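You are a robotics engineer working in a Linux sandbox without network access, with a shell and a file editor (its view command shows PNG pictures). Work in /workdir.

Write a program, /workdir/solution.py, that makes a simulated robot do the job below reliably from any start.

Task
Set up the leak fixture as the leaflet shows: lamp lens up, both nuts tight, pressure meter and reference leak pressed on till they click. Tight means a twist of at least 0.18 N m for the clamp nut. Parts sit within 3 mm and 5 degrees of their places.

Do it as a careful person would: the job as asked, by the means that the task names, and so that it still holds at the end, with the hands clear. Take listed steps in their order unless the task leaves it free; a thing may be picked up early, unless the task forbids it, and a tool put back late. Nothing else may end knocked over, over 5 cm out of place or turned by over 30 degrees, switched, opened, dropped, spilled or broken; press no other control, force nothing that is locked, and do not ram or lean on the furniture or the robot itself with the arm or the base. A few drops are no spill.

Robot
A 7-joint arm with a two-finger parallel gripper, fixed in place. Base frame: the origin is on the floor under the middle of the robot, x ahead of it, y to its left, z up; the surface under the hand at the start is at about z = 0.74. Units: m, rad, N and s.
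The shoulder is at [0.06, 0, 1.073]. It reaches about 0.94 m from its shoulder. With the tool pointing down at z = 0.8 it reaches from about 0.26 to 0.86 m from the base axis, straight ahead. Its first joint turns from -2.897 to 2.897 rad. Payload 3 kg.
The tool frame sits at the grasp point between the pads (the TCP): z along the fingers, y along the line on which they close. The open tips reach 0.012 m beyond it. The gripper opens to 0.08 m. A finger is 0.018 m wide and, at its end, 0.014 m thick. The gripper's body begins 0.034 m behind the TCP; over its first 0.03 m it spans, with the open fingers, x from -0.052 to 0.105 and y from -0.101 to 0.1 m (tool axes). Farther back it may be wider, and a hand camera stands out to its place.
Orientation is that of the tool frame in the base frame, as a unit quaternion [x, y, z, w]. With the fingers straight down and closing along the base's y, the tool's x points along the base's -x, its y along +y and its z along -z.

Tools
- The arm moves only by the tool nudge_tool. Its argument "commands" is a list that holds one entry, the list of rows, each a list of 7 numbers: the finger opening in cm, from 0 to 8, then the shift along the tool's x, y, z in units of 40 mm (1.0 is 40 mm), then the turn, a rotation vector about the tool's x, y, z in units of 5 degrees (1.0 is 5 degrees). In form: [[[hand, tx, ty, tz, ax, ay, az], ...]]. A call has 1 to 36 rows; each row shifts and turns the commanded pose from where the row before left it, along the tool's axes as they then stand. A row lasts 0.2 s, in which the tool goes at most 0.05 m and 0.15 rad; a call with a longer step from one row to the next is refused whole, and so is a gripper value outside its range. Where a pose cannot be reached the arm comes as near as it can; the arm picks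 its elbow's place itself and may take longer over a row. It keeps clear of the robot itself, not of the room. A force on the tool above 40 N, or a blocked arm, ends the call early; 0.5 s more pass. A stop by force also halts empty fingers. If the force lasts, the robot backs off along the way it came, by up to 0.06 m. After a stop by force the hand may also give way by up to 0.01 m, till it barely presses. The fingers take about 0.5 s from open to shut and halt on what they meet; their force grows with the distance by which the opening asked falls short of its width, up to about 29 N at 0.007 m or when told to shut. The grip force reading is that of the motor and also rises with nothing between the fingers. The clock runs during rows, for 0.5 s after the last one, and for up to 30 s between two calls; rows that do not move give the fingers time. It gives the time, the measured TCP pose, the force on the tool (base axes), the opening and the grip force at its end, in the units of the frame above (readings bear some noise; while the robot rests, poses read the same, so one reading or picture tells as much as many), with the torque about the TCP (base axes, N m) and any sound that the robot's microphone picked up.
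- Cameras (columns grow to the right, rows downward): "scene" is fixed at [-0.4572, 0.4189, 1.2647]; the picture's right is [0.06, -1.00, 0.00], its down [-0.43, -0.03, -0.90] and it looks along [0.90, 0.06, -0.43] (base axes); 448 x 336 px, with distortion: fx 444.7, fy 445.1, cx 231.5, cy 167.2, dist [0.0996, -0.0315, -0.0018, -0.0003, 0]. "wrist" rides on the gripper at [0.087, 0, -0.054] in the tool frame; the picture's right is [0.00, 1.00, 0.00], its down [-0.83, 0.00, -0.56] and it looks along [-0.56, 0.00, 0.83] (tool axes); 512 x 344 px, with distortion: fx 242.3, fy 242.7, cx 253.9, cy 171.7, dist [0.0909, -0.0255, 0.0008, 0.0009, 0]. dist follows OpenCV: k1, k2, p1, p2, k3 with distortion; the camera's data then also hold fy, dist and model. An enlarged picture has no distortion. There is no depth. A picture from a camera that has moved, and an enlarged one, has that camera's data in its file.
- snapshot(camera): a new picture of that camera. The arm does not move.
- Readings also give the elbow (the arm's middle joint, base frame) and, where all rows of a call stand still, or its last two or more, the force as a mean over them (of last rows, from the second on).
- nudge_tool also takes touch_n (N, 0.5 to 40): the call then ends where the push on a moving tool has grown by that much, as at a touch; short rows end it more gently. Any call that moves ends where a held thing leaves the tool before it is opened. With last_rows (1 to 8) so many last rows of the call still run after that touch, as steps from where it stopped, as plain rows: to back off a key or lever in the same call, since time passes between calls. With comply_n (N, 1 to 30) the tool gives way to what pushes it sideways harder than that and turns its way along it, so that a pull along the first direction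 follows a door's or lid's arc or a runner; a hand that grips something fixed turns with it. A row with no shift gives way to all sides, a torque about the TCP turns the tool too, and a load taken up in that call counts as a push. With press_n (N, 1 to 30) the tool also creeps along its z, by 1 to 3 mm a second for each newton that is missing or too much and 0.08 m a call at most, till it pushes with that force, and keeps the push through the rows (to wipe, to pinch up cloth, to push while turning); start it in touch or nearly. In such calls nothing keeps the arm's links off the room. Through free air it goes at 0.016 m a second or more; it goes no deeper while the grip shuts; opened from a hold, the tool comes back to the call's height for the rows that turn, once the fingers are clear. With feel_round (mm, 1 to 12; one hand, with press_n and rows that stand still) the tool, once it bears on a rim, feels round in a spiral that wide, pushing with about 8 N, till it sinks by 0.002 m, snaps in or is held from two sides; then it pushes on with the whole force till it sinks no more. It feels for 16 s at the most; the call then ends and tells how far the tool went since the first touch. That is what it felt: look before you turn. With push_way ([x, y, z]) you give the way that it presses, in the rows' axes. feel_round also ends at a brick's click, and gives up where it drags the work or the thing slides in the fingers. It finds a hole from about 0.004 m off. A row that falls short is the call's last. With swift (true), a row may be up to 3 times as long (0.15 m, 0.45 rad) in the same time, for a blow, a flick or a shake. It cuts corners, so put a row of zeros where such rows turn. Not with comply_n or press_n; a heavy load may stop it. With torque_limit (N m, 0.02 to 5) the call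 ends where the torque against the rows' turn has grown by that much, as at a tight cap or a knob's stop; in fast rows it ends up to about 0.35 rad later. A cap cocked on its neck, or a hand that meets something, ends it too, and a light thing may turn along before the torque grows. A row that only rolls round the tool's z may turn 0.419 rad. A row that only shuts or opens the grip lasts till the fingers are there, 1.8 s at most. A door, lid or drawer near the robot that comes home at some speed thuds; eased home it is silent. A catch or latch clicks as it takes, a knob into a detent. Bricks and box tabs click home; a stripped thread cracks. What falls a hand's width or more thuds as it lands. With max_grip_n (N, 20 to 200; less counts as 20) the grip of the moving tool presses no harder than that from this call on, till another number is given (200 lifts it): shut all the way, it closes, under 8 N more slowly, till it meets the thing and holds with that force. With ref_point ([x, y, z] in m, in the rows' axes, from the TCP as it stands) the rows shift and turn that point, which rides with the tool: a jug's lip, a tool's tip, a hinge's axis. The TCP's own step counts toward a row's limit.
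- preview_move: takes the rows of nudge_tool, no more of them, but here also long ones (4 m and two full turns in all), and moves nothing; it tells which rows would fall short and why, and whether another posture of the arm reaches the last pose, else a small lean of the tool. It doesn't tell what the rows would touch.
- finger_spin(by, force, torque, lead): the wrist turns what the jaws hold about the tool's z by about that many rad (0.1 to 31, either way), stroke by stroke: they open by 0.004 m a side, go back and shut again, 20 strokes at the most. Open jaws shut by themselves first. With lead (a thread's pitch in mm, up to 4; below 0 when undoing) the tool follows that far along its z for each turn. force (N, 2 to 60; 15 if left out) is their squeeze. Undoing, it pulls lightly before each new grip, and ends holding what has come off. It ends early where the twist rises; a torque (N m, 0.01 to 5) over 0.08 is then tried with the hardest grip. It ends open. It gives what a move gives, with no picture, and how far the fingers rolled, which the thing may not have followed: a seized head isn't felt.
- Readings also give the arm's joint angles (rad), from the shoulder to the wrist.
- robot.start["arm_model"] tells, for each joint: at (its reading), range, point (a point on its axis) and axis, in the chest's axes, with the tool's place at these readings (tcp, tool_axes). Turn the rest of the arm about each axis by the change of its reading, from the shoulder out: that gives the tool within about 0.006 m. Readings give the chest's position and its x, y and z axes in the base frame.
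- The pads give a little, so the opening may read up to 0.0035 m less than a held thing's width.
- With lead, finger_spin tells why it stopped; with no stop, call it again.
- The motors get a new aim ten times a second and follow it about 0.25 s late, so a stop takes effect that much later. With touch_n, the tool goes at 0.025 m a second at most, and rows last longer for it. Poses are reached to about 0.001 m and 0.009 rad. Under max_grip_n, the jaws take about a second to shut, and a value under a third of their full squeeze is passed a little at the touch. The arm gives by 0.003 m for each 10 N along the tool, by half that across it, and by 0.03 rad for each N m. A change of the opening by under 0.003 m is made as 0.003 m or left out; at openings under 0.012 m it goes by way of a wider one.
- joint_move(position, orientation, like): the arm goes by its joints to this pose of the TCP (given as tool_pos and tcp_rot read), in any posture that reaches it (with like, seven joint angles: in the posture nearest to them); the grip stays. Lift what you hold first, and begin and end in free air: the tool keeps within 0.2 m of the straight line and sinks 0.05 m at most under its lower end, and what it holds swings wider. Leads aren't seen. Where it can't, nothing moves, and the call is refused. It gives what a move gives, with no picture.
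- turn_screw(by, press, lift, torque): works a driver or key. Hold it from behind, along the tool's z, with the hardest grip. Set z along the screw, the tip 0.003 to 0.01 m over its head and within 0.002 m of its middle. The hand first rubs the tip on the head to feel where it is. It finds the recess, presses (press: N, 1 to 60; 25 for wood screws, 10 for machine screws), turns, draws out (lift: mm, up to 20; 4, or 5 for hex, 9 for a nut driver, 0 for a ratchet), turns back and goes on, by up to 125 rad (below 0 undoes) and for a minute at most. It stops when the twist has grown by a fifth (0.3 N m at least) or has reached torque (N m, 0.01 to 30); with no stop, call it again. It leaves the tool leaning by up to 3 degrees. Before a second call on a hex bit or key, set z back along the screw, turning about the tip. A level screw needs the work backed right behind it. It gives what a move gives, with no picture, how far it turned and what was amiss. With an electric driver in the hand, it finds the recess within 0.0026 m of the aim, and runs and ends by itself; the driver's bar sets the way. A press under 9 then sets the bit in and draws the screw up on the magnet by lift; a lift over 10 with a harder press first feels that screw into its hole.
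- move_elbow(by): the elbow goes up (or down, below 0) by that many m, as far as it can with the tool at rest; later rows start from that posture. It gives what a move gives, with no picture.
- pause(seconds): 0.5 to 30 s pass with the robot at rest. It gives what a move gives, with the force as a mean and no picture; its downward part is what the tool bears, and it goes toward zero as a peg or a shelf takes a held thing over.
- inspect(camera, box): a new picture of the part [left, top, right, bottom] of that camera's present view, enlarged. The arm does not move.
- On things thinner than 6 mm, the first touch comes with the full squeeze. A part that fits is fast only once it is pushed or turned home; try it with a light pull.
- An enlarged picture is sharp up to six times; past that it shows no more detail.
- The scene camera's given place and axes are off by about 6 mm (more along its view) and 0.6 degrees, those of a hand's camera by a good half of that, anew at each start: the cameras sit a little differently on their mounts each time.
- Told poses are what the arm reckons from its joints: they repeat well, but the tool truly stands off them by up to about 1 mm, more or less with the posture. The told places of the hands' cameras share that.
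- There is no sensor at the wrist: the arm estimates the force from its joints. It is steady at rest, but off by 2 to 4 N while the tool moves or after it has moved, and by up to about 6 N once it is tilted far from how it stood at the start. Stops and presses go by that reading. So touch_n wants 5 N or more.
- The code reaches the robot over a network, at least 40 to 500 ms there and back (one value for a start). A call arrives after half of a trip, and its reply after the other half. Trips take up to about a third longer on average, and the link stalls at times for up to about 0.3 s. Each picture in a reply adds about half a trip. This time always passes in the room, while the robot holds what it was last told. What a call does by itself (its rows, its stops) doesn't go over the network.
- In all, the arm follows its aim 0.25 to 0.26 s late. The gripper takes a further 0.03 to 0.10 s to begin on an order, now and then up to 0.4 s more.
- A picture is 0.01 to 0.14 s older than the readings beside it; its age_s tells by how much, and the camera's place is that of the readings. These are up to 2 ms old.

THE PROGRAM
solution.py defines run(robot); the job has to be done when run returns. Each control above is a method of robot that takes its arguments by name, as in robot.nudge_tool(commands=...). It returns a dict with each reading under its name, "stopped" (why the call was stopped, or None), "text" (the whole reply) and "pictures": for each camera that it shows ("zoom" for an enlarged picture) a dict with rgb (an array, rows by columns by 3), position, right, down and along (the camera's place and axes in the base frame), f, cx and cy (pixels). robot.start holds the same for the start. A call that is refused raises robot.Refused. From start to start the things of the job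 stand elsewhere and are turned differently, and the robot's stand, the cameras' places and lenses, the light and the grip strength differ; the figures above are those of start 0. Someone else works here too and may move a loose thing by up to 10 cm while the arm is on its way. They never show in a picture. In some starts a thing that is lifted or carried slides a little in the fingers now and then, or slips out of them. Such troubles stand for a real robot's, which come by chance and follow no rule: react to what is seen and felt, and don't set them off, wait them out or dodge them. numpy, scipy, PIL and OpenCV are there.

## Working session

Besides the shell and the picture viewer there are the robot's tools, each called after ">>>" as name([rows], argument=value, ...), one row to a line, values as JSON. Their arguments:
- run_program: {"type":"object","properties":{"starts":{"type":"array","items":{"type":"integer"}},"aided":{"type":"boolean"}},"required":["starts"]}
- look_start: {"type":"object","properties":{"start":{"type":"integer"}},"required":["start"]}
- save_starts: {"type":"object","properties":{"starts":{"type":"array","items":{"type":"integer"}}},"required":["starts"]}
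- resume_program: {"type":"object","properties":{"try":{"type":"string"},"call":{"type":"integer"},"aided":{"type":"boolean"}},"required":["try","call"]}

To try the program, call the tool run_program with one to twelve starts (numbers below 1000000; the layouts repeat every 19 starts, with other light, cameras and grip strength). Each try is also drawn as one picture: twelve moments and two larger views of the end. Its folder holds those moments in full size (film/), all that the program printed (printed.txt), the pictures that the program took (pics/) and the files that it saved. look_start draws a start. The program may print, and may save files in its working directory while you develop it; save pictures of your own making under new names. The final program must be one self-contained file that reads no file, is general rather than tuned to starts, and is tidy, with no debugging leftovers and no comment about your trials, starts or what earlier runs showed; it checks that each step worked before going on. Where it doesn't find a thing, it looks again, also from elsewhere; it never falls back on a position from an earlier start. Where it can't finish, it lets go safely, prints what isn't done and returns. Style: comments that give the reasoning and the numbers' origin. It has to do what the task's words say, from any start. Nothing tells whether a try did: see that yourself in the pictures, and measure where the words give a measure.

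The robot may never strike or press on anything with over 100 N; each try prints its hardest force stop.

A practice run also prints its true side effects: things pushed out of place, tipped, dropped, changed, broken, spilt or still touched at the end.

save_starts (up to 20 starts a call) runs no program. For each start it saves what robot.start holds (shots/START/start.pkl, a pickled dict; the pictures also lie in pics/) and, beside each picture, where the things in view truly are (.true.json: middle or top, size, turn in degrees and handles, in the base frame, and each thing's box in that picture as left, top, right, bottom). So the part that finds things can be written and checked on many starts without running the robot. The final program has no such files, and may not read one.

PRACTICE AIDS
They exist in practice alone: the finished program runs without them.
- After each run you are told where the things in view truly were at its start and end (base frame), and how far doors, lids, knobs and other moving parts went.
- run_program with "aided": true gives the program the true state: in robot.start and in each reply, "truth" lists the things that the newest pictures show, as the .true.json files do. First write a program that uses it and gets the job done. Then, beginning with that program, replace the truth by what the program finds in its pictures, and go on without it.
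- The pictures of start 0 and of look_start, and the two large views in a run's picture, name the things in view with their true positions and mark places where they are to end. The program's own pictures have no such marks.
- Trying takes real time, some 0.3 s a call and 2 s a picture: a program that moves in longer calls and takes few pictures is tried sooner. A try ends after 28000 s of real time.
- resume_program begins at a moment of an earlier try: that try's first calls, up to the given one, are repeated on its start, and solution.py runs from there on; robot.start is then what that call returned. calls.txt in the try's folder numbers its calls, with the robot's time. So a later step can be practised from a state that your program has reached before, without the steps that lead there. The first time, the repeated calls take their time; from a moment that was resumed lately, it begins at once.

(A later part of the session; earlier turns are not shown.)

```bash
cd /workdir && cat src/a_geom.py src/b_solids.py src/c_fit.py
```

```text
import copy
import itertools
from dataclasses import dataclass
from functools import partial

import cv2
import numpy as np
from scipy.ndimage import gaussian_filter1d
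from scipy.spatial.transform import Rotation

# ---------------------------------------------------------------------------
# Geometry. Lengths are millimetres and angles degrees throughout; the robot's
# metres are converted where they come in and go out. Poses are 4 x 4 matrices.
# ---------------------------------------------------------------------------

UP = np.array([0.0, 0.0, 1.0])


def shift(x=0.0, y=0.0, z=0.0):
    pose = np.eye(4)
    pose[:3, 3] = x, y, z
    return pose


def turn(x=0.0, y=0.0, z=0.0):
    """The pose of a rotation vector."""
    pose = np.eye(4)
    pose[:3, :3] = Rotation.from_rotvec([x, y, z], degrees=True).as_matrix()
    return pose


def step(six):
    """The pose of three shifts and a rotation vector."""
    return shift(*six[:3]) @ turn(*six[3:])


def six_of(pose):
    return np.r_[pose[:3, 3], Rotation.from_matrix(pose[:3, :3]).as_rotvec(degrees=True)]


def inv(pose):
    return np.linalg.inv(pose)


def apply(pose, points):
    return np.asarray(points, float) @ pose[:3, :3].T + pose[:3, 3]


def unit(vectors):
    return vectors / np.maximum(np.linalg.norm(vectors, axis=-1, keepdims=True), 1e-9)


def bearing(vector):
    return np.degrees(np.arctan2(vector[1], vector[0]))


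def heading(angle):
    return np.array([np.cos(np.radians(angle)), np.sin(np.radians(angle)), 0.0])


def wrap(angle, period=360.0):
    return (angle + period / 2) % period - period / 2


def tilt_of(pose):
    """How far the z axis of a pose leans from upright."""
    return np.degrees(np.arccos(np.clip(pose[2, 2], -1, 1)))


def gap(a, b):
    """The level distance between two poses."""
    return np.linalg.norm(a[:2, 3] - b[:2, 3])


# ---------------------------------------------------------------------------
# Solids, for keeping clear of things, and the table of parts.
# ---------------------------------------------------------------------------

class Solid:
    """A box or an upright cylinder, with points every 5 mm along its edges."""

    def __init__(self, low, high, is_round=False, pose=np.eye(4)):
        low, high = np.array(low, float), np.array(high, float)
        self.pose, self.half = pose @ shift(*(low + high) / 2), np.abs(high - low) / 2
        self.rounding = self.half[0] if is_round else 0.0
        if is_round:
            plan = np.array([heading(angle) for angle in range(0, 360, 30)]) * self.half
        else:
            plan = np.array([[1, 1, 0], [-1, 1, 0], [-1, -1, 0], [1, -1, 0]]) * self.half
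        foot, top = plan - UP * self.half, plan + UP * self.half
        ends = [*zip(foot, top), *zip(foot, np.roll(foot, 1, 0)), *zip(top, np.roll(top, 1, 0))]
        self.cloud = np.vstack([np.linspace(a, b, int(np.linalg.norm(b - a) / 5) + 2)[:-1] for a, b in ends])

    def at(self, pose):
        other = copy.copy(self)
        other.pose = pose @ self.pose
        return other

    def points(self):
        return apply(self.pose, self.cloud)

    def grown(self, margin):
        return apply(self.pose, self.cloud * (1 + margin / self.half))

    def distances(self, points):
        """Below zero inside."""
        beyond = np.abs((points - self.pose[:3, 3]) @ self.pose[:3, :3]) - self.half
        side = np.hypot((beyond[..., 0] + self.rounding).clip(0), (beyond[..., 1] + self.rounding).clip(0))
        side += np.minimum(beyond[..., :2].max(-1) + self.rounding, 0) - self.rounding
        return np.hypot(side.clip(0), beyond[..., 2].clip(0)) + np.minimum(np.maximum(side, beyond[..., 2]), 0)

    def distance(self, points):
        return self.distances(points).min()


def cylinder(radius, low, high, x=0.0, y=0.0, pose=np.eye(4)):
    return Solid((x - radius, y - radius, low), (x + radius, y + radius, high), True, pose)


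def placed(solids, pose):
    return [solid.at(pose) for solid in solids]


def surround(solids, margin):
    return np.vstack([solid.grown(margin) for solid in solids])


def clearance(moving, standing, enough):
    """The least distance between two sets of solids, told up to `enough`."""
    least = enough
    for a, b in itertools.product(moving, standing):
        if np.linalg.norm(a.pose[:3, 3] - b.pose[:3, 3]) < np.linalg.norm(a.half) + np.linalg.norm(b.half) + least:
            least = min(least, a.distance(b.points()), b.distance(a.points()))
    return least


def hidden(points, eye, solids):
    """For each point, whether one of the solids stands within 120 mm of it on the way to the eye."""
    reach = np.minimum(np.geomspace(2.5, 120, 30), np.linalg.norm(eye - points, axis=1)[:, None])
    rays = points[:, None] + reach[..., None] * unit(eye - points)[:, None]
    near = [solid for solid in solids if solid.distance(points) < 120]
    return np.any([solid.distances(rays).min(1) < 0 for solid in near] + [np.zeros(len(points), bool)], 0)


def unhidden(outline, pose, solids):
    """The outline of a thing at about this pose, less what the solids hide of it."""
    solids = placed([solid for solid in solids if solid.distance(pose[None, :3, 3]) < 150], inv(pose))

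    def seen(eye):
        rows = outline(eye)
        return rows[~hidden(rows[:, :3], eye, solids)]
    return seen


def finger_boxes(narrow, wide):
    """The room that the fingers take between two openings, as pairs of corners in the tool frame."""
    boxes = []
    for side in (1, -1):
        boxes.append([[-9, side * narrow / 2, -7], [9, side * (wide / 2 + 14.5), 12]])
        boxes.append([[-11, side * (narrow / 2 + 8), -36], [11, side * (wide / 2 + 26), -5]])
    return np.sort(np.array(boxes, float), axis=1)


# In the tool frame, measured on the scene camera's pictures: the gripper's body, the black box on
# it, the camera and its stalk, and the last link.
HAND = [Solid((-22, -101, -60), (22, 101, -34)), Solid((-33, -103, -105), (33, 103, -60)),
        Solid((-52, -18, -82), (-28, 18, -41)),
        Solid((-15, -14, -28), (15, 14, 1), pose=shift(86.7, 0, -53.3) @ turn(y=-34.2)),
        Solid((-31, -10, -9), (31, 10, 9), pose=shift(55, 0, -80) @ turn(y=-20)),
        cylinder(62, -260, -105)]
# The two links of the wrist, about the point 207 mm behind the TCP; x points back toward the shoulder.
WRIST = [cylinder(60, -135, 135, pose=shift(x=88) @ turn(x=90))]

FIXTURE = [Solid((-110, -78, 0), (110, 44, PLATE_TOP)), Solid((-7, 44, 3), (7, 62, 17))]
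for _side in (1, -1):
    FIXTURE += [cylinder(9, PLATE_TOP, BAR_SEAT, _side * POST_X), cylinder(5, BAR_SEAT, STUD_TOP, _side * POST_X),
                cylinder(3, PLATE_TOP, DOWEL_TOP, _side * 35),
                cylinder(11, PLATE_TOP, PORT_TOP, _side * PORT_X, PORT_Y),
                cylinder(4.5, PORT_TOP, NIPPLE_TOP, _side * PORT_X, PORT_Y)]
LEAFLET, LEAFLET_LEAN = [Solid((-212, 0, 0), (212, 10, 295))], 25.0
REST = [Solid((-35, -15, 0), (35, 15, REST_HEIGHT))]


@dataclass(eq=False)
class Kind:
    name: str
    outline: object
    solids: list
    colours: tuple   # what shows of it from above ...
    area: float      # ... over about so many mm^2
    level: float     # ... at about this height over the mat
    period: float    # it looks the same after this turn about the upright; 0 if it is round
    rests: tuple     # the poses in which it may be found, from the point on the mat under its middle
    span: float      # its least width seen from above
    width: float     # between the pads
    waist: float     # the pads' middle along its z


UPRIGHT = np.eye(4)
# A waist leaves the fingertips 2 mm over whatever is beside the part when it is home; only the lamp is
# held deeper, and slides the last of the way. The nest is held by its collar, the soft ring by its wall.
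NEST = Kind('nest', nest_outline, [Solid((-44, -29, 0), (44, 29, NEST_DECK)), cylinder(24.9, NEST_DECK, NEST_TOP)],
            ('cream',), 5100, 15, 180, (UPRIGHT,), 50, 49.8, 32.5)
RING = Kind('seal ring', ring_outline, [cylinder(29.4, 0, RING_HEIGHT)],
            ('orange',), 700, 16, 0, (shift(z=REST_HEIGHT), UPRIGHT), 59, 4.0, 1.5)
LAMP = Kind('lamp', lamp_outline, [cylinder(20.9, 0, 34)],
            ('grey', 'black', 'cream'), 1400, 19, 0, (UPRIGHT,), 42, 41.8, 25.0)
BELL = Kind('bell', bell_outline, [cylinder(29, 0, 24.6), cylinder(12, 24.6, 30)],
            ('grey',), 2600, 14, 0, (UPRIGHT,), 58, 58.0, 13.0)
BAR = Kind('bar', bar_outline, [Solid((-86, -12, 0), (86, 12, 14))], ('blue',), 4000, 7, 180, (UPRIGHT,), 24, 24.0, 7.0)
NUT = Kind('nut', nut_outline, [cylinder(15.9, 0, 20)], ('yellow',), 750, 13, 20, (UPRIGHT,), 32, 31.5, 11.0)
METER = Kind('pressure meter', meter_outline, [cylinder(11, 0, 22), cylinder(19, 22, 39)],
             ('grey',), 1100, 34, 0, (UPRIGHT,), 38, 38.0, 28.0)
LEAK = Kind('reference leak', leak_outline, [cylinder(11, 0, 44)],
            ('red',), 850, 11, 360, (shift(-20, 0, 11.3) @ turn(y=91.3),), 21, 21.5, 21.0)
KINDS = (NEST, RING, LAMP, BELL, BAR, NUT, METER, LEAK)


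# ---------------------------------------------------------------------------
# Pictures, and fitting outlines to them.
# ---------------------------------------------------------------------------

def box_corners(box):
    return np.array(list(itertools.product(*np.transpose(box))), float)


def camera_pose(data):
    pose = shift(*(1000 * np.array(data['position'])))
    pose[:3, :3] = Rotation.from_matrix(np.stack([data['right'], data['down'], data['along']], 1)).as_matrix()
    return pose


def edge_strength(slope, colour):
    return np.where(colour.any(-1), -np.sum(slope * colour, -1), np.linalg.norm(slope, axis=-1) / np.sqrt(3))


class Picture:
    """An enlarged picture: those have no distortion, so a pinhole describes them."""

    def __init__(self, data, tool=None, opening=None):
        self.rgb = data['rgb'].astype(np.float32)
        self.f, self.centre = data['f'], np.array([data['cx'], data['cy']])
        self.told = self.camera = camera_pose(data)
        self.tool, self.opening = tool, opening
        self.clear = np.ones(self.rgb.shape[:2], np.uint8)

    def correct(self, mount, margin):
        """Allow for how the camera truly sits on its mount, and blank out the fingers."""
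        self.camera = self.told @ mount
        self.clear[:] = 1
        for low, high in finger_boxes(self.opening, self.opening):
            self.blank(apply(self.tool, box_corners([low - margin, high + margin])))

    def blank(self, corners):
        """Leave out what a convex solid covers."""
        cv2.fillConvexPoly(self.clear, cv2.convexHull(self.project(corners).clip(-2e4, 2e4).round().astype(np.int32)), 0)

    def without(self, solids):
        """A copy that leaves out what these convex solids cover."""
        other = copy.copy(self)
        other.clear = self.clear.copy()
        for corners in solids:
            other.blank(corners)
        return other

    def pixels(self, local):
        return local[..., :2] / np.maximum(local[..., 2:], 1.0) * self.f + self.centre

    def project(self, points):
        return self.pixels(apply(inv(self.camera), points))

    def on_level(self, pixels, z):
        """Where the rays through these pixels meet a level plane."""
        flat = (np.asarray(pixels, float) - self.centre) / self.f
        rays = np.concatenate([flat, np.ones(flat.shape[:-1] + (1,))], -1) @ self.camera[:3, :3].T
        return self.camera[:3, 3] + rays * (z - self.camera[2, 3]) / np.minimum(rays[..., 2:], -1e-3)

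    def shows(self, pixels, border=3):
        rows, columns = self.clear.shape
        u, v = np.moveaxis(np.round(np.clip(pixels, -1, 1e4)).astype(int), -1, 0)
        inside = (u >= border) & (u < columns - border) & (v >= border) & (v < rows - border)
        return inside & (self.clear[v.clip(0, rows - 1), u.clip(0, columns - 1)] > 0)

    def trace(self, rows, view):
        """An outline's pixels, the way it runs there and its outward normals; `view` is its pose in the camera."""
        points, tangents, outward, _ = np.split(rows, 4, axis=1)
        pixels = self.pixels(apply(view, points))
        along = unit(self.pixels(apply(view, points + 0.1 * tangents)) - pixels)
        normals = along[:, ::-1] * [1, -1]
        normals *= np.sign(np.sum(normals * (self.pixels(apply(view, points + 0.1 * outward)) - pixels), 1))[:, None]
        return pixels, along, normals

    def edges(self, outline, view, reach):
        """Look across each point of an outline, up to `reach` mm, for the picture's edge.

        Gives the points in view, their pixels, normals and offsets to the edge, whether
        there is one, and pixels per mm.
        """
        rows = outline(inv(view)[:3, 3])
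        rows = rows[self.shows(self.pixels(apply(view, rows[:, :3])))]
        if not len(rows):
            return None
        points, colour = rows[:, :3], rows[:, 9:]
        pixels, along, normals = self.trace(rows, view)
        scale = self.f / np.median(apply(view, points)[:, 2])
        span = max(reach * scale, 1.5)
        offsets = np.arange(-np.ceil(span) - 3, np.ceil(span) + 3.1, 0.5)
        strips = (pixels[:, None, None] + offsets[:, None, None] * normals[:, None, None]
                  + np.array([-1.0, 0.0, 1.0])[:, None] * along[:, None, None]).astype(np.float32)
        strip = cv2.remap(self.rgb, strips.reshape(len(rows), -1, 2), None, cv2.INTER_CUBIC,
                          borderMode=cv2.BORDER_REPLICATE).reshape(len(rows), -1, 3, 3).mean(2)
        slope = 2 * gaussian_filter1d(strip, 1.5, axis=1, order=1)  # grey levels per pixel
        strength = edge_strength(slope, colour[:, None])
        inner = strength[:, 1:-1]
        peaks = (inner >= strength[:, :-2]) & (inner > strength[:, 2:]) & (np.abs(offsets[1:-1]) <= span)
        peaks &= (inner > 3.0) & self.shows(strips[:, 1:-1, 1], 1)  # grain alone makes slopes of 1 to 2
        merit = np.where(peaks, np.sqrt(np.abs(inner)) * np.exp(-0.5 * (offsets[1:-1] / span) ** 2), 0)
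        best, each = np.argmax(merit, 1) + 1, np.arange(len(rows))
        before, at, after = (strength[each, best + k] for k in (-1, 0, 1))
        offset = offsets[best] + 0.25 * (before - after) / np.minimum(before - 2 * at + after, -1e-6)
        return points, pixels, normals, offset, peaks.any(1), scale


def solve(outline, pictures, views, slack, reaches):
    """Find the unknowns that lay an outline on the pictures' edges.

    `views(x)` gives the thing's pose in each camera; `slack` is how far each unknown may
    be from zero. Returns them with the share of the outline that lies on edges.
    """
    slack = np.array(slack, float)
    free = np.flatnonzero(slack)
    x = np.zeros(len(slack))

    def match(reach):
        found = [(k, p.edges(outline, view, reach)) for k, (p, view) in enumerate(zip(pictures, views(x)))]
        return [(k, *edges) for k, edges in found if edges is not None]

    def misses(matches, x):
        poses = views(x)
        return np.concatenate([(np.sum((pictures[k].pixels(apply(poses[k], points)) - pixels) * normals, 1)
                                - offset)[hit] / scale for k, points, pixels, normals, offset, hit, scale in matches])

    for reach in reaches:
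        matches = match(reach)
        if sum(m[5].sum() for m in matches) < 10:
            return x, 0.0
        spread = max(reach / 4, 0.4 / max(m[6] for m in matches))
        miss = misses(matches, x)
        slopes = np.stack([(misses(matches, x + 0.01 * np.eye(len(x))[k]) - miss) / 0.01 for k in free], 1)
        change = np.zeros(len(free))
        for _ in range(5):  # Cauchy weights, so that hidden stretches and foreign edges don't pull
            weight = 1 / (spread ** 2 + (miss + slopes @ change) ** 2) / 4
            change = -np.linalg.solve(slopes.T @ (slopes * weight[:, None]) + np.diag(slack[free] ** -2),
                                      slopes.T @ (miss * weight) + x[free] / slack[free] ** 2)
        x[free] += change
    matches = match(0.6)
    close = [hit & (np.abs(offset) < max(1.0, 0.35 * scale)) for *_, offset, hit, scale in matches]
    return x, sum(c.sum() for c in close) / max(sum(len(c) for c in close), 30)


def fit(outline, pictures, pose, slack, reach=3.0, about=None):
    """Refine a pose by shifts and turns in the frame `about` (level axes at its origin if left out)."""
    about = shift(*pose[:3, 3]) if about is None else about
    own = inv(about) @ pose
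    cameras = [inv(p.camera) @ about for p in pictures]
    reaches = [reach, reach, reach / 2, min(reach / 2, 1.0), 0.6, 0.6]
    x, score = solve(outline, pictures, lambda x: [c @ step(x) @ own for c in cameras], slack, reaches)
    return about @ step(x) @ own, score


def search(outline, pictures, poses, shifts, blur=1.2):
    """Of these poses, each moved by each of these shifts, the one that lays the outline best on edges."""
    sums, counts, sizes = np.zeros((3, len(poses), len(shifts)))
    for picture in pictures:
        camera = inv(picture.camera)
        sigma = max(0.7, blur * picture.f / max((camera @ poses[0])[2, 3], 30.0))
        # Scaled so that a sharp step of 40 grey levels makes a slope of 1.
        slopes = np.stack(np.gradient(cv2.GaussianBlur(picture.rgb, (0, 0), sigma), axis=(1, 0)), 2) * sigma / 16
        for k, pose in enumerate(poses):
            view = camera @ pose
            rows = outline(inv(view)[:3, 3])
            normals = picture.trace(rows, view)[2].astype(np.float32)
            pixels = picture.pixels(apply(view, rows[:, :3]) + (shifts @ camera[:3, :3].T)[:, None])
            seen = picture.shows(pixels, 1)
            u, v = np.moveaxis(np.where(seen[..., None], pixels.round(), 0).astype(int), -1, 0)
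            strength = edge_strength(np.einsum('snkc,nk->snc', slopes[v, u], normals), rows[:, 9:])
            sums[k] += np.sum(np.tanh(strength.clip(0)) * seen, 1)
            counts[k] += seen.sum(1)
            sizes[k] += len(rows)
    scores = sums / np.maximum(counts, 0.6 * sizes)  # hiding most of the outline must not pay
    k, j = np.unravel_index(scores.argmax(), scores.shape)
    return shift(*shifts[j]) @ poses[k]


def grid(reach, spacing, first=(1, 0, 0), second=(0, 1, 0)):
    """Shifts on a grid in the plane of two directions, up to `reach` from zero."""
    steps = np.arange(-(reach // spacing), reach // spacing + 1) * spacing
    pairs = np.array([pair for pair in itertools.product(steps, steps) if np.hypot(*pair) <= reach])
    return pairs @ np.array([first, second], float)
```

```bash
cd /workdir && cat src/d_find.py src/f_bench.py
```

```text
# ---------------------------------------------------------------------------
# Finding things by colour.
# ---------------------------------------------------------------------------

def colours(picture):
    """Masks of the colours that tell the things apart; hue is in degrees, the rest from 0 to 1."""
    hue, purity, value = np.moveaxis(cv2.cvtColor(cv2.GaussianBlur(picture.rgb, (0, 0), 0.7) / 255,
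                                                  cv2.COLOR_RGB2HSV), -1, 0)
    hue = wrap(hue - 150) + 150  # from -30 to 330, so that red doesn't straddle the ends
    masks = {
        'mat': (hue > 130) & (hue < 180) & (purity > 0.33),
        'red': (hue < 8) & (purity > 0.5) & (value > 0.2),
        'orange': (hue >= 8) & (hue < 33) & (purity > 0.42) & (value > 0.2),
        'yellow': (hue >= 33) & (hue < 68) & (purity > 0.5) & (value > 0.3),
        'brass': (hue >= 25) & (hue < 95) & (purity > 0.4) & (value > 0.12),
        'cream': (hue > 35) & (hue < 85) & (purity > 0.1) & (purity < 0.48) & (value > 0.3),
        'blue': (hue > 200) & (hue < 240) & (purity > 0.42) & (value > 0.15),
        'grey': (purity < 0.3) & (value > 0.25),
        'black': (purity < 0.4) & (value <= 0.25),
    }
    return {name: mask & (picture.clear > 0) for name, mask in masks.items()}


def blobs(picture, mask, z, area, narrowest=0.0):
    """The middles of a mask's patches that cover about `area` mm^2 of the level z.

    The mask is first drawn as seen from above, 2 mm to a pixel, and rid of all that is
    narrower than `narrowest`: the tape marks, and the fringes of other things.
    """
    rows, columns = mask.shape
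    corners = picture.on_level(list(itertools.product((0, columns), (0, rows))), z)[:, :2]
    corners = corners.clip(picture.camera[:2, 3] - 600, picture.camera[:2, 3] + 600)
    origin, size = corners.min(0), (np.ptp(corners, axis=0) / 2 + 2).astype(int)
    warp = cv2.getPerspectiveTransform(
        np.float32(list(itertools.product((0, columns), (0, rows // 2)))),
        np.float32((picture.on_level(list(itertools.product((0, columns), (0, rows // 2))), z)[:, :2] - origin) / 2))
    plan = (cv2.warpPerspective(mask.astype(np.float32), warp, size.tolist()) > 0.4).astype(np.uint8)
    plan = cv2.morphologyEx(plan, cv2.MORPH_CLOSE, np.ones((3, 3)))
    disc = cv2.getStructuringElement(cv2.MORPH_ELLIPSE, (int(narrowest / 4) * 2 + 1,) * 2)
    _, _, stats, middles = cv2.connectedComponentsWithStats(cv2.morphologyEx(plan, cv2.MORPH_OPEN, disc))
    sizes = 4 * stats[:, cv2.CC_STAT_AREA] / area
    return [np.r_[origin + 2 * middle, z] for middle, size in zip(middles[1:], sizes[1:]) if 0.35 < size < 3.2]


def share(picture, mask, points):
    """The share of these points that show the mask's colour."""
    pixels = picture.project(points)
    u, v = np.round(pixels[picture.shows(pixels, 1)]).astype(int).T
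    return mask[v, u].sum() / len(points)


def spot_fixture(picture, table):
    """A red and a blue disc, 160 mm apart on a grey plate."""
    masks = colours(picture)
    face = np.array([[x, y, PLATE_TOP] for x in range(-100, 101, 20) for y in range(-70, 41, 15)], float)
    best, best_score = None, 0.5
    for red in blobs(picture, masks['red'], table + 25, 300):
        for blue in blobs(picture, masks['blue'], table + 25, 300):
            if abs(np.linalg.norm(red - blue) - 2 * PORT_X) < 14:
                pose = shift(*((red + blue) / 2 - 25 * UP)) @ turn(z=bearing(red - blue)) @ shift(y=-PORT_Y)
                if share(picture, masks['grey'], apply(pose, face)) > 0.7:
                    pose, score = fit(fixture_outline, [picture], pose, [9, 9, 6, 0, 0, 3], 5.0)
                    if score > best_score:
                        best, best_score = pose, score
    return best


def spot_leaflet(pictures, fixture):
    """It stands behind the fixture, facing the same way."""
    poses = [fixture @ shift(y=220) @ turn(z=yaw) @ turn(x=-LEAFLET_LEAN) for yaw in np.arange(-15, 16, 2.0)]
    pose = search(leaflet_outline, pictures, poses, grid(30, 1, 5 * fixture[:3, 0], 3 * fixture[:3, 1])[::2], 4.0)
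    return fit(leaflet_outline, pictures, pose, [8, 8, 0, 0, 0, 3], 8.0)


def mask_of(kind, masks):
    return np.any([masks[name] for name in kind.colours], 0)


def candidates(kind, picture, masks, table):
    """The places on the mat where a patch has about a part's colour and size."""
    mask = mask_of(kind, masks)
    narrowest = 0 if kind is RING else 0.58 * kind.span
    return [point - kind.level * UP for point in blobs(picture, mask, table + kind.level, kind.area, narrowest)]


def is_coloured(kind, picture, pose):
    """Whether the picture has a part's colour where it would be: the seal ring's outline is much like the bell's."""
    covered = (picture.clear > 0) & (picture.without([surround(placed(kind.solids, pose), -1)]).clear == 0)
    return mask_of(kind, colours(picture))[covered].sum() > {RING: 0.12, METER: 0.3, LEAK: 0.3}.get(kind, 0.5) * covered.sum()


def tip_ahead(picture, foot):
    """The leak's ends have one outline. Brass shows at its tip, unless that points away from the camera."""
    poses = [foot @ turn(z=yaw) @ LEAK.rests[0] for yaw in (0, 180)]
    tip = np.vstack([cylinder(radius, 41, 44).points() for radius in (2, 4, 5.5)])
    brass = [share(picture, colours(picture)['brass'], apply(pose, tip)) for pose in poses]
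    away = [np.linalg.norm(apply(pose, tip[0]) - picture.camera[:3, 3]) for pose in poses]
    log('brass', np.round(brass, 2))  #D
    return poses[np.argmax(brass if max(brass) > 0.08 else away)]


def locate(kind, rest, picture, point, reach, yaws=None):
    """A part that rests this way within `reach` of a point on the mat: its pose, and how well the picture bears that out."""
    if yaws is None:
        yaws = np.arange(0, np.clip(kind.period, 1, 180), {BAR: 2.0, NEST: 4.0, NUT: 4.0}.get(kind, 10.0))
    pose = search(kind.outline, [picture], [shift(*point) @ turn(z=yaw) @ rest for yaw in yaws], grid(reach, 2.0))
    if kind is LEAK:
        pose = tip_ahead(picture, pose @ inv(rest))
    pose, score = fit(kind.outline, [picture], pose, [3, 3, 1.5, 0, 0, 4 if kind.period else 0], 2.0)
    return pose, score * is_coloured(kind, picture, pose)


# ---------------------------------------------------------------------------
# The bench: what stands where, and how to get about among it.
# ---------------------------------------------------------------------------

TABLE = 740.0   # from the robot's description; the fixture's outline refines it
FLOOR = 50.0    # travel at least this high: it clears any loose part, wherever it has been moved
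MARGIN = 12.0   # and this far from everything known
SURE = 0.55     # the share of an outline that has to lie on edges ...
CERTAIN = 0.78  # ... and the share that only the right thing, in the right pose, comes up to


@dataclass(eq=False)
class Thing:
    kind: Kind
    pose: np.ndarray
    rest: np.ndarray  # how it rests on the mat; None in the hand and on the fixture
    place: object = None  # once it has been fitted

    def solids(self):
        return placed(self.kind.solids, self.pose)

    def middle(self):
        return self.solids()[0].pose[:3, 3]


class Bench:
    def __init__(self, arm):
        self.arm = arm
        self.table = TABLE
        self.fixture = self.leaflet = self.rest = None
        self.things = []
        self.views = []       # whole views from above, to tell where the mat is bare
        self.last_seen = None  # where a part was when it went missing

    # -- keeping clear

    def solids(self, but=None):
        fixed = ((FIXTURE, self.fixture), (LEAFLET, self.leaflet), (REST, self.rest))
        return ([solid for solids, pose in fixed if pose is not None for solid in placed(solids, pose)]
                + [solid for thing in self.things if thing is not but for solid in thing.solids()])

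    def hand_solids(self, tool):
        wrist = shift(*apply(tool, [0, 0, -207]))
        back = unit(np.cross(tool[:3, 2], np.cross(self.arm.shoulder - wrist[:3, 3], tool[:3, 2])))
        wrist[:3, :3] = np.stack([back, np.cross(tool[:3, 2], back), tool[:3, 2]], 1)
        return placed(HAND, tool) + placed(WRIST, wrist)

    def over_table(self, solids):
        return min(solid.points()[:, 2].min() for solid in solids) - self.table

    def room(self, tool, narrow, wide, thing, play=0.0):
        """The clearance of a hand that takes or lets go of a thing. The fingers, whose size is known
        closely, count 5 mm more, may come close to the mat, and may stop short by `play`."""
        others = self.solids(but=thing)
        fingers = placed([Solid(*box) for box in finger_boxes(narrow, wide)], raised(tool, play))
        body = self.hand_solids(tool)
        return min(clearance(body, others, 15.0), self.over_table(body), clearance(fingers, others, 10.0) + 5,
                   15.0 if self.over_table(fingers) > 0.5 else 0.0)

    def travel(self, goal, load=(), but=None, pace=32.0):
        """Go up, across as low as is safe, and down. `load` is the held solids in the tool frame."""
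        arm = self.arm
        path = arm.between(arm.aim, goal, 15.0)
        others = self.solids(but)
        fingers = [Solid(*box) for box in finger_boxes(min(arm.opening, arm.jaws or 80), max(arm.opening, arm.jaws))]
        lifts = []
        for row in path:
            moving = self.hand_solids(joined(row)) + placed([*fingers, *load], joined(row))
            lift = max(0.0, FLOOR - self.over_table(moving))
            while lift < 300 and clearance(placed(moving, shift(z=lift)), others, MARGIN) < MARGIN:
                lift += 10.0
            lifts.append(lift)
        # Hold each height for a step on either side, and ramp between heights at 45 degrees.
        steps = np.abs(np.subtract.outer(range(len(path)), range(len(path))))
        across = path.copy()
        across[:, 2] = np.max(path[:, 2] + lifts - 15.0 * (steps - 1).clip(0), axis=1)
        across[:, 2] = np.maximum(across[:, 2], path[:, 2])
        log('travel', np.round(across[::4, 2] - self.table).astype(int)) if across[:, 2].min() < 1000 else 0  #D
        if not arm.follow(np.vstack([path[:1], across, path[-1:]]), pace):
            raise Trouble('the arm was stopped on its way')

    # -- finding things

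    def station(self, outward, radius, height=430.0):
        """A pose from which the camera looks down on the mat, the fingers out of the way on the far side."""
        attitude = hand(outward, -12)
        eye = self.arm.shoulder * [1, 1, 0] + radius * heading(outward) + (self.table + height) * UP
        return shift(*(eye - (attitude @ self.arm.camera)[:3, 3])) @ attitude

    def find_fixture(self):
        """Go over the middle of the mat as the scene camera shows it, and look round from there."""
        arm = self.arm
        rows, columns = arm.robot.start['pictures']['scene']['rgb'].shape[:2]
        scene = Picture(arm.robot.inspect(camera='scene', box=[0, 0, columns, rows])['pictures']['zoom'])
        mat, ways = colours(scene)['mat'], np.arange(-120, 121, 5)
        foot = arm.shoulder * [1, 1, 0] + self.table * UP
        weights = [share(scene, mat, foot + np.outer(range(450, 850, 20), heading(way))) + 1e-6 for way in ways]
        middle = np.average(ways, weights=weights)
        calibrated = False
        for aside, radius in ((0, 420), (0, 530), (25, 530), (-25, 530), (50, 500), (-50, 500)):
            arm.jaws = 80.0 if calibrated else 50.0
            self.travel(self.station(middle + aside, radius))
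            calibrated = calibrated or arm.calibrate()
            pose = spot_fixture(arm.look(), self.table) if calibrated else None
            if pose is not None:
                self.fixture = pose
                if self.gauge_fixture([5, 5, 5, 0, 0, 1.5]):
                    self.table = self.fixture[2, 3]
                    return
                self.fixture = None
        raise Failure('the base plate was not found')

    def gauge_fixture(self, slack, hiding=()):
        """Measure the fixture again from here. The arm's reckoning is off by up to half a degree,
        differently in each posture, so only a measure from close by is good for fitting a part."""
        picture = self.arm.look(surround(placed(FIXTURE[:1], self.fixture), 10))
        picture = picture.without([solid.grown(1.5) for thing in self.things for solid in thing.solids()])
        pose, score = fit(fixture_outline, [picture], self.fixture, slack, 3.0, self.fixture)
        dbg('fixture', six_of(inv(self.fixture) @ pose).round(2), round(score, 2))  #D
        if score < SURE:
            return False
        for thing in self.things:
            if thing.place:
                thing.pose = pose @ inv(self.fixture) @ thing.pose
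        self.fixture = pose
        return True

    def seat(self, place):
        """The ring, the lamp and the bell centre on the nest, which has 0.6 mm of play on its dowels."""
        pose = self.fixture @ place.seat
        for thing in self.things:
            if thing.kind is NEST and thing.place and place.kind in (RING, LAMP, BELL):
                pose[:2, 3] = thing.pose[:2, 3]
        return pose

    def count(self, kind):
        return sum(thing.kind is kind for thing in self.things)

    def missing(self):
        return [kind for kind in KINDS if self.count(kind) < (2 if kind is NUT else 1)]

    def forget(self, thing):
        self.things.remove(thing)
        self.last_seen = thing.middle()

    def survey(self, wanted):
        """Look over the mat, from more and more places, till these kinds of part have been found."""
        arm = self.arm
        out = arm.outward(self.fixture[:3, 3])
        stations = [(out + aside, radius, height) for aside, radius, height in (
            (0, 530, 430), (28, 530, 430), (-28, 530, 430), (0, 400, 430),
            (-45, 460, 430), (-14, 620, 340), (14, 620, 340), (45, 460, 430))]
        if self.last_seen is not None:  # the camera looks 22 degrees outward
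            stations.insert(0, (arm.outward(self.last_seen), np.clip(arm.radius(self.last_seen) - 130, 380, 620), 340))
        arm.jaws = 80.0
        for station in stations:
            self.travel(self.station(*station))
            self.views.append(arm.look())
            if self.leaflet is None or len(self.views) <= 3:
                pose, score = spot_leaflet(self.views, self.fixture)
                self.leaflet = pose if score > 0.4 else self.leaflet
            self.note(self.views[-1])
            if not set(wanted) & set(self.missing()) and self.leaflet is not None and len(self.views) >= 3:
                return

    def explore(self):
        if self.fixture is None:
            self.find_fixture()
        self.survey(KINDS)
        return True

    def loose(self, kind):
        """The parts of a kind that are still to be fitted."""
        if kind in self.missing():
            self.survey([kind])
        things = [thing for thing in self.things if thing.kind is kind and not thing.place]
        if not things:
            raise Failure(f'the {kind.name} was not found')
        return things

    def note(self, wide):
        """Enlarge each patch of a whole view that no known thing explains, and see which part it is."""
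        tried = []
        for kind in KINDS:
            view = wide.without([solid.grown(4) for solid in self.solids() if kind is not RING or not self.is_rest(solid)])
            masks = colours(view)
            for point in candidates(kind, view, masks, self.table):
                around = point + [(kind.span / 2 + 22) * heading(way) for way in range(0, 360, 20)]
                if (share(view, masks['mat'], around) > 0.25 and self.arm.radius(point) < 950
                        and not any(np.linalg.norm(point - other) < 15 for other in tried)):
                    self.identify(kind, point)
                    tried += [point] if 'grey' in kind.colours else []

    def is_rest(self, solid):
        return self.rest is not None and gap(solid.pose, self.rest) < 1e-6 and solid.rounding == 0

    def identify(self, kind, point):
        size = max(solid.half.max() for solid in kind.solids) + 28
        picture = self.arm.look(point + box_corners([[-size, -size, 0], [size, size, 35]]))
        hiding = placed(FIXTURE, self.fixture) + [s for thing in self.things if thing.rest is None for s in thing.solids()]
        picture = picture.without([solid.grown(1) for solid in hiding if solid.distance(point[None]) < size])
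        rivals = (LAMP, BELL, METER) if 'grey' in kind.colours else (kind,)
        found = [(*locate(rival, rest, picture, point, 18.0), rival, rest) for rival in rivals for rest in rival.rests]
        pose, score, kind, rest = max(found, key=lambda entry: entry[1])
        log('identify', [(k.name, round(float(s), 2)) for _, s, k, _ in found], six_of(pose @ inv(rest)).round(1))  #D
        if score < SURE:
            return
        same = sorted((thing for thing in self.things if thing.kind is kind and thing.rest is not None),
                      key=lambda thing: gap(thing.pose, pose))
        if same and (gap(same[0].pose, pose) < 15 or kind not in self.missing() and score > CERTAIN):
            same[0].pose, same[0].rest = pose, rest
        elif kind in self.missing():
            self.things.append(Thing(kind, pose, rest))
        if kind is RING:
            self.gauge_rest(picture, pose)

    def gauge_rest(self, picture, ring):
        """A ring that lies high is on its rest, which shows as a block that hides the mat."""
        foot = shift(*ring[:2, 3], ring[2, 3] - REST_HEIGHT)
        if ring[2, 3] > self.table + REST_HEIGHT / 2 and (self.rest is None or not 6 < gap(self.rest, ring) < 20):
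            points, covered = surround(REST, -1), ~colours(picture)['mat']
            poses = [foot @ turn(z=yaw) for yaw in range(0, 180, 2)]
            shares = np.array([share(picture, covered, apply(pose, points)) for pose in poses])
            self.rest = poses[gaussian_filter1d(shares, 2.0, mode='wrap').argmax()]
            log('rest', six_of(self.rest).round(1), shares.max().round(2))  #D

    def gauge(self, thing):
        """Measure a loose part from close by. If it isn't there any more, forget it and return False."""
        kind, before = thing.kind, thing.pose
        picture = self.arm.look(surround(thing.solids(), 16))
        if thing.rest is None:
            thing.pose, score = self.refit(thing, picture, [thing.pose])
        else:
            points, eye = surround(thing.solids(), 0)[::7], picture.camera[:3, 3]
            picture = picture.without([s.grown(1) for s in self.solids(but=thing)
                                       if hidden(points, eye, [s]).any() and not (kind is RING and self.is_rest(s))])
            foot = thing.pose @ inv(thing.rest)
            yaws = bearing(foot[:3, 0]) + (np.arange(-10, 11, 2.0) if kind.period else np.zeros(1))
            found = [(*locate(kind, rest, picture, np.r_[foot[:2, 3], self.table], 14.0, yaws), rest) for rest in kind.rests]
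            thing.pose, score, thing.rest = max(found, key=lambda entry: entry[1])
        dbg('gauge', kind.name, six_of(inv(before) @ thing.pose).round(1), round(score, 2))  #D
        if score < SURE:
            self.forget(thing)
        elif kind is RING and thing.rest is not None:
            self.gauge_rest(picture, thing.pose)
        return score >= SURE

    def refit(self, thing, picture, guesses):
        """The pose of a part on the fixture, from the best of some guesses, and its score."""
        kind = thing.kind
        outline = unhidden(kind.outline, guesses[0], self.solids(but=thing))
        if kind is NUT:
            guesses = [search(outline, [picture], [guess @ turn(z=yaw) for yaw in range(-10, 10, 2)],
                              grid(5, 0.5, UP, 0 * UP), 0.4) for guess in guesses]
        return max((fit(outline, [picture], guess, [2, 2, 3, 2, 2, 2 if kind.period else 0]) for guess in guesses),
                   key=lambda entry: entry[1])

    def is_bare(self, points):
        """Whether a view from above has shown nothing but mat at these points."""
        return any(share(view, colours(view)['mat'], points) > 0.97 for view in self.views
                   if view.shows(view.project(points)).all())
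```

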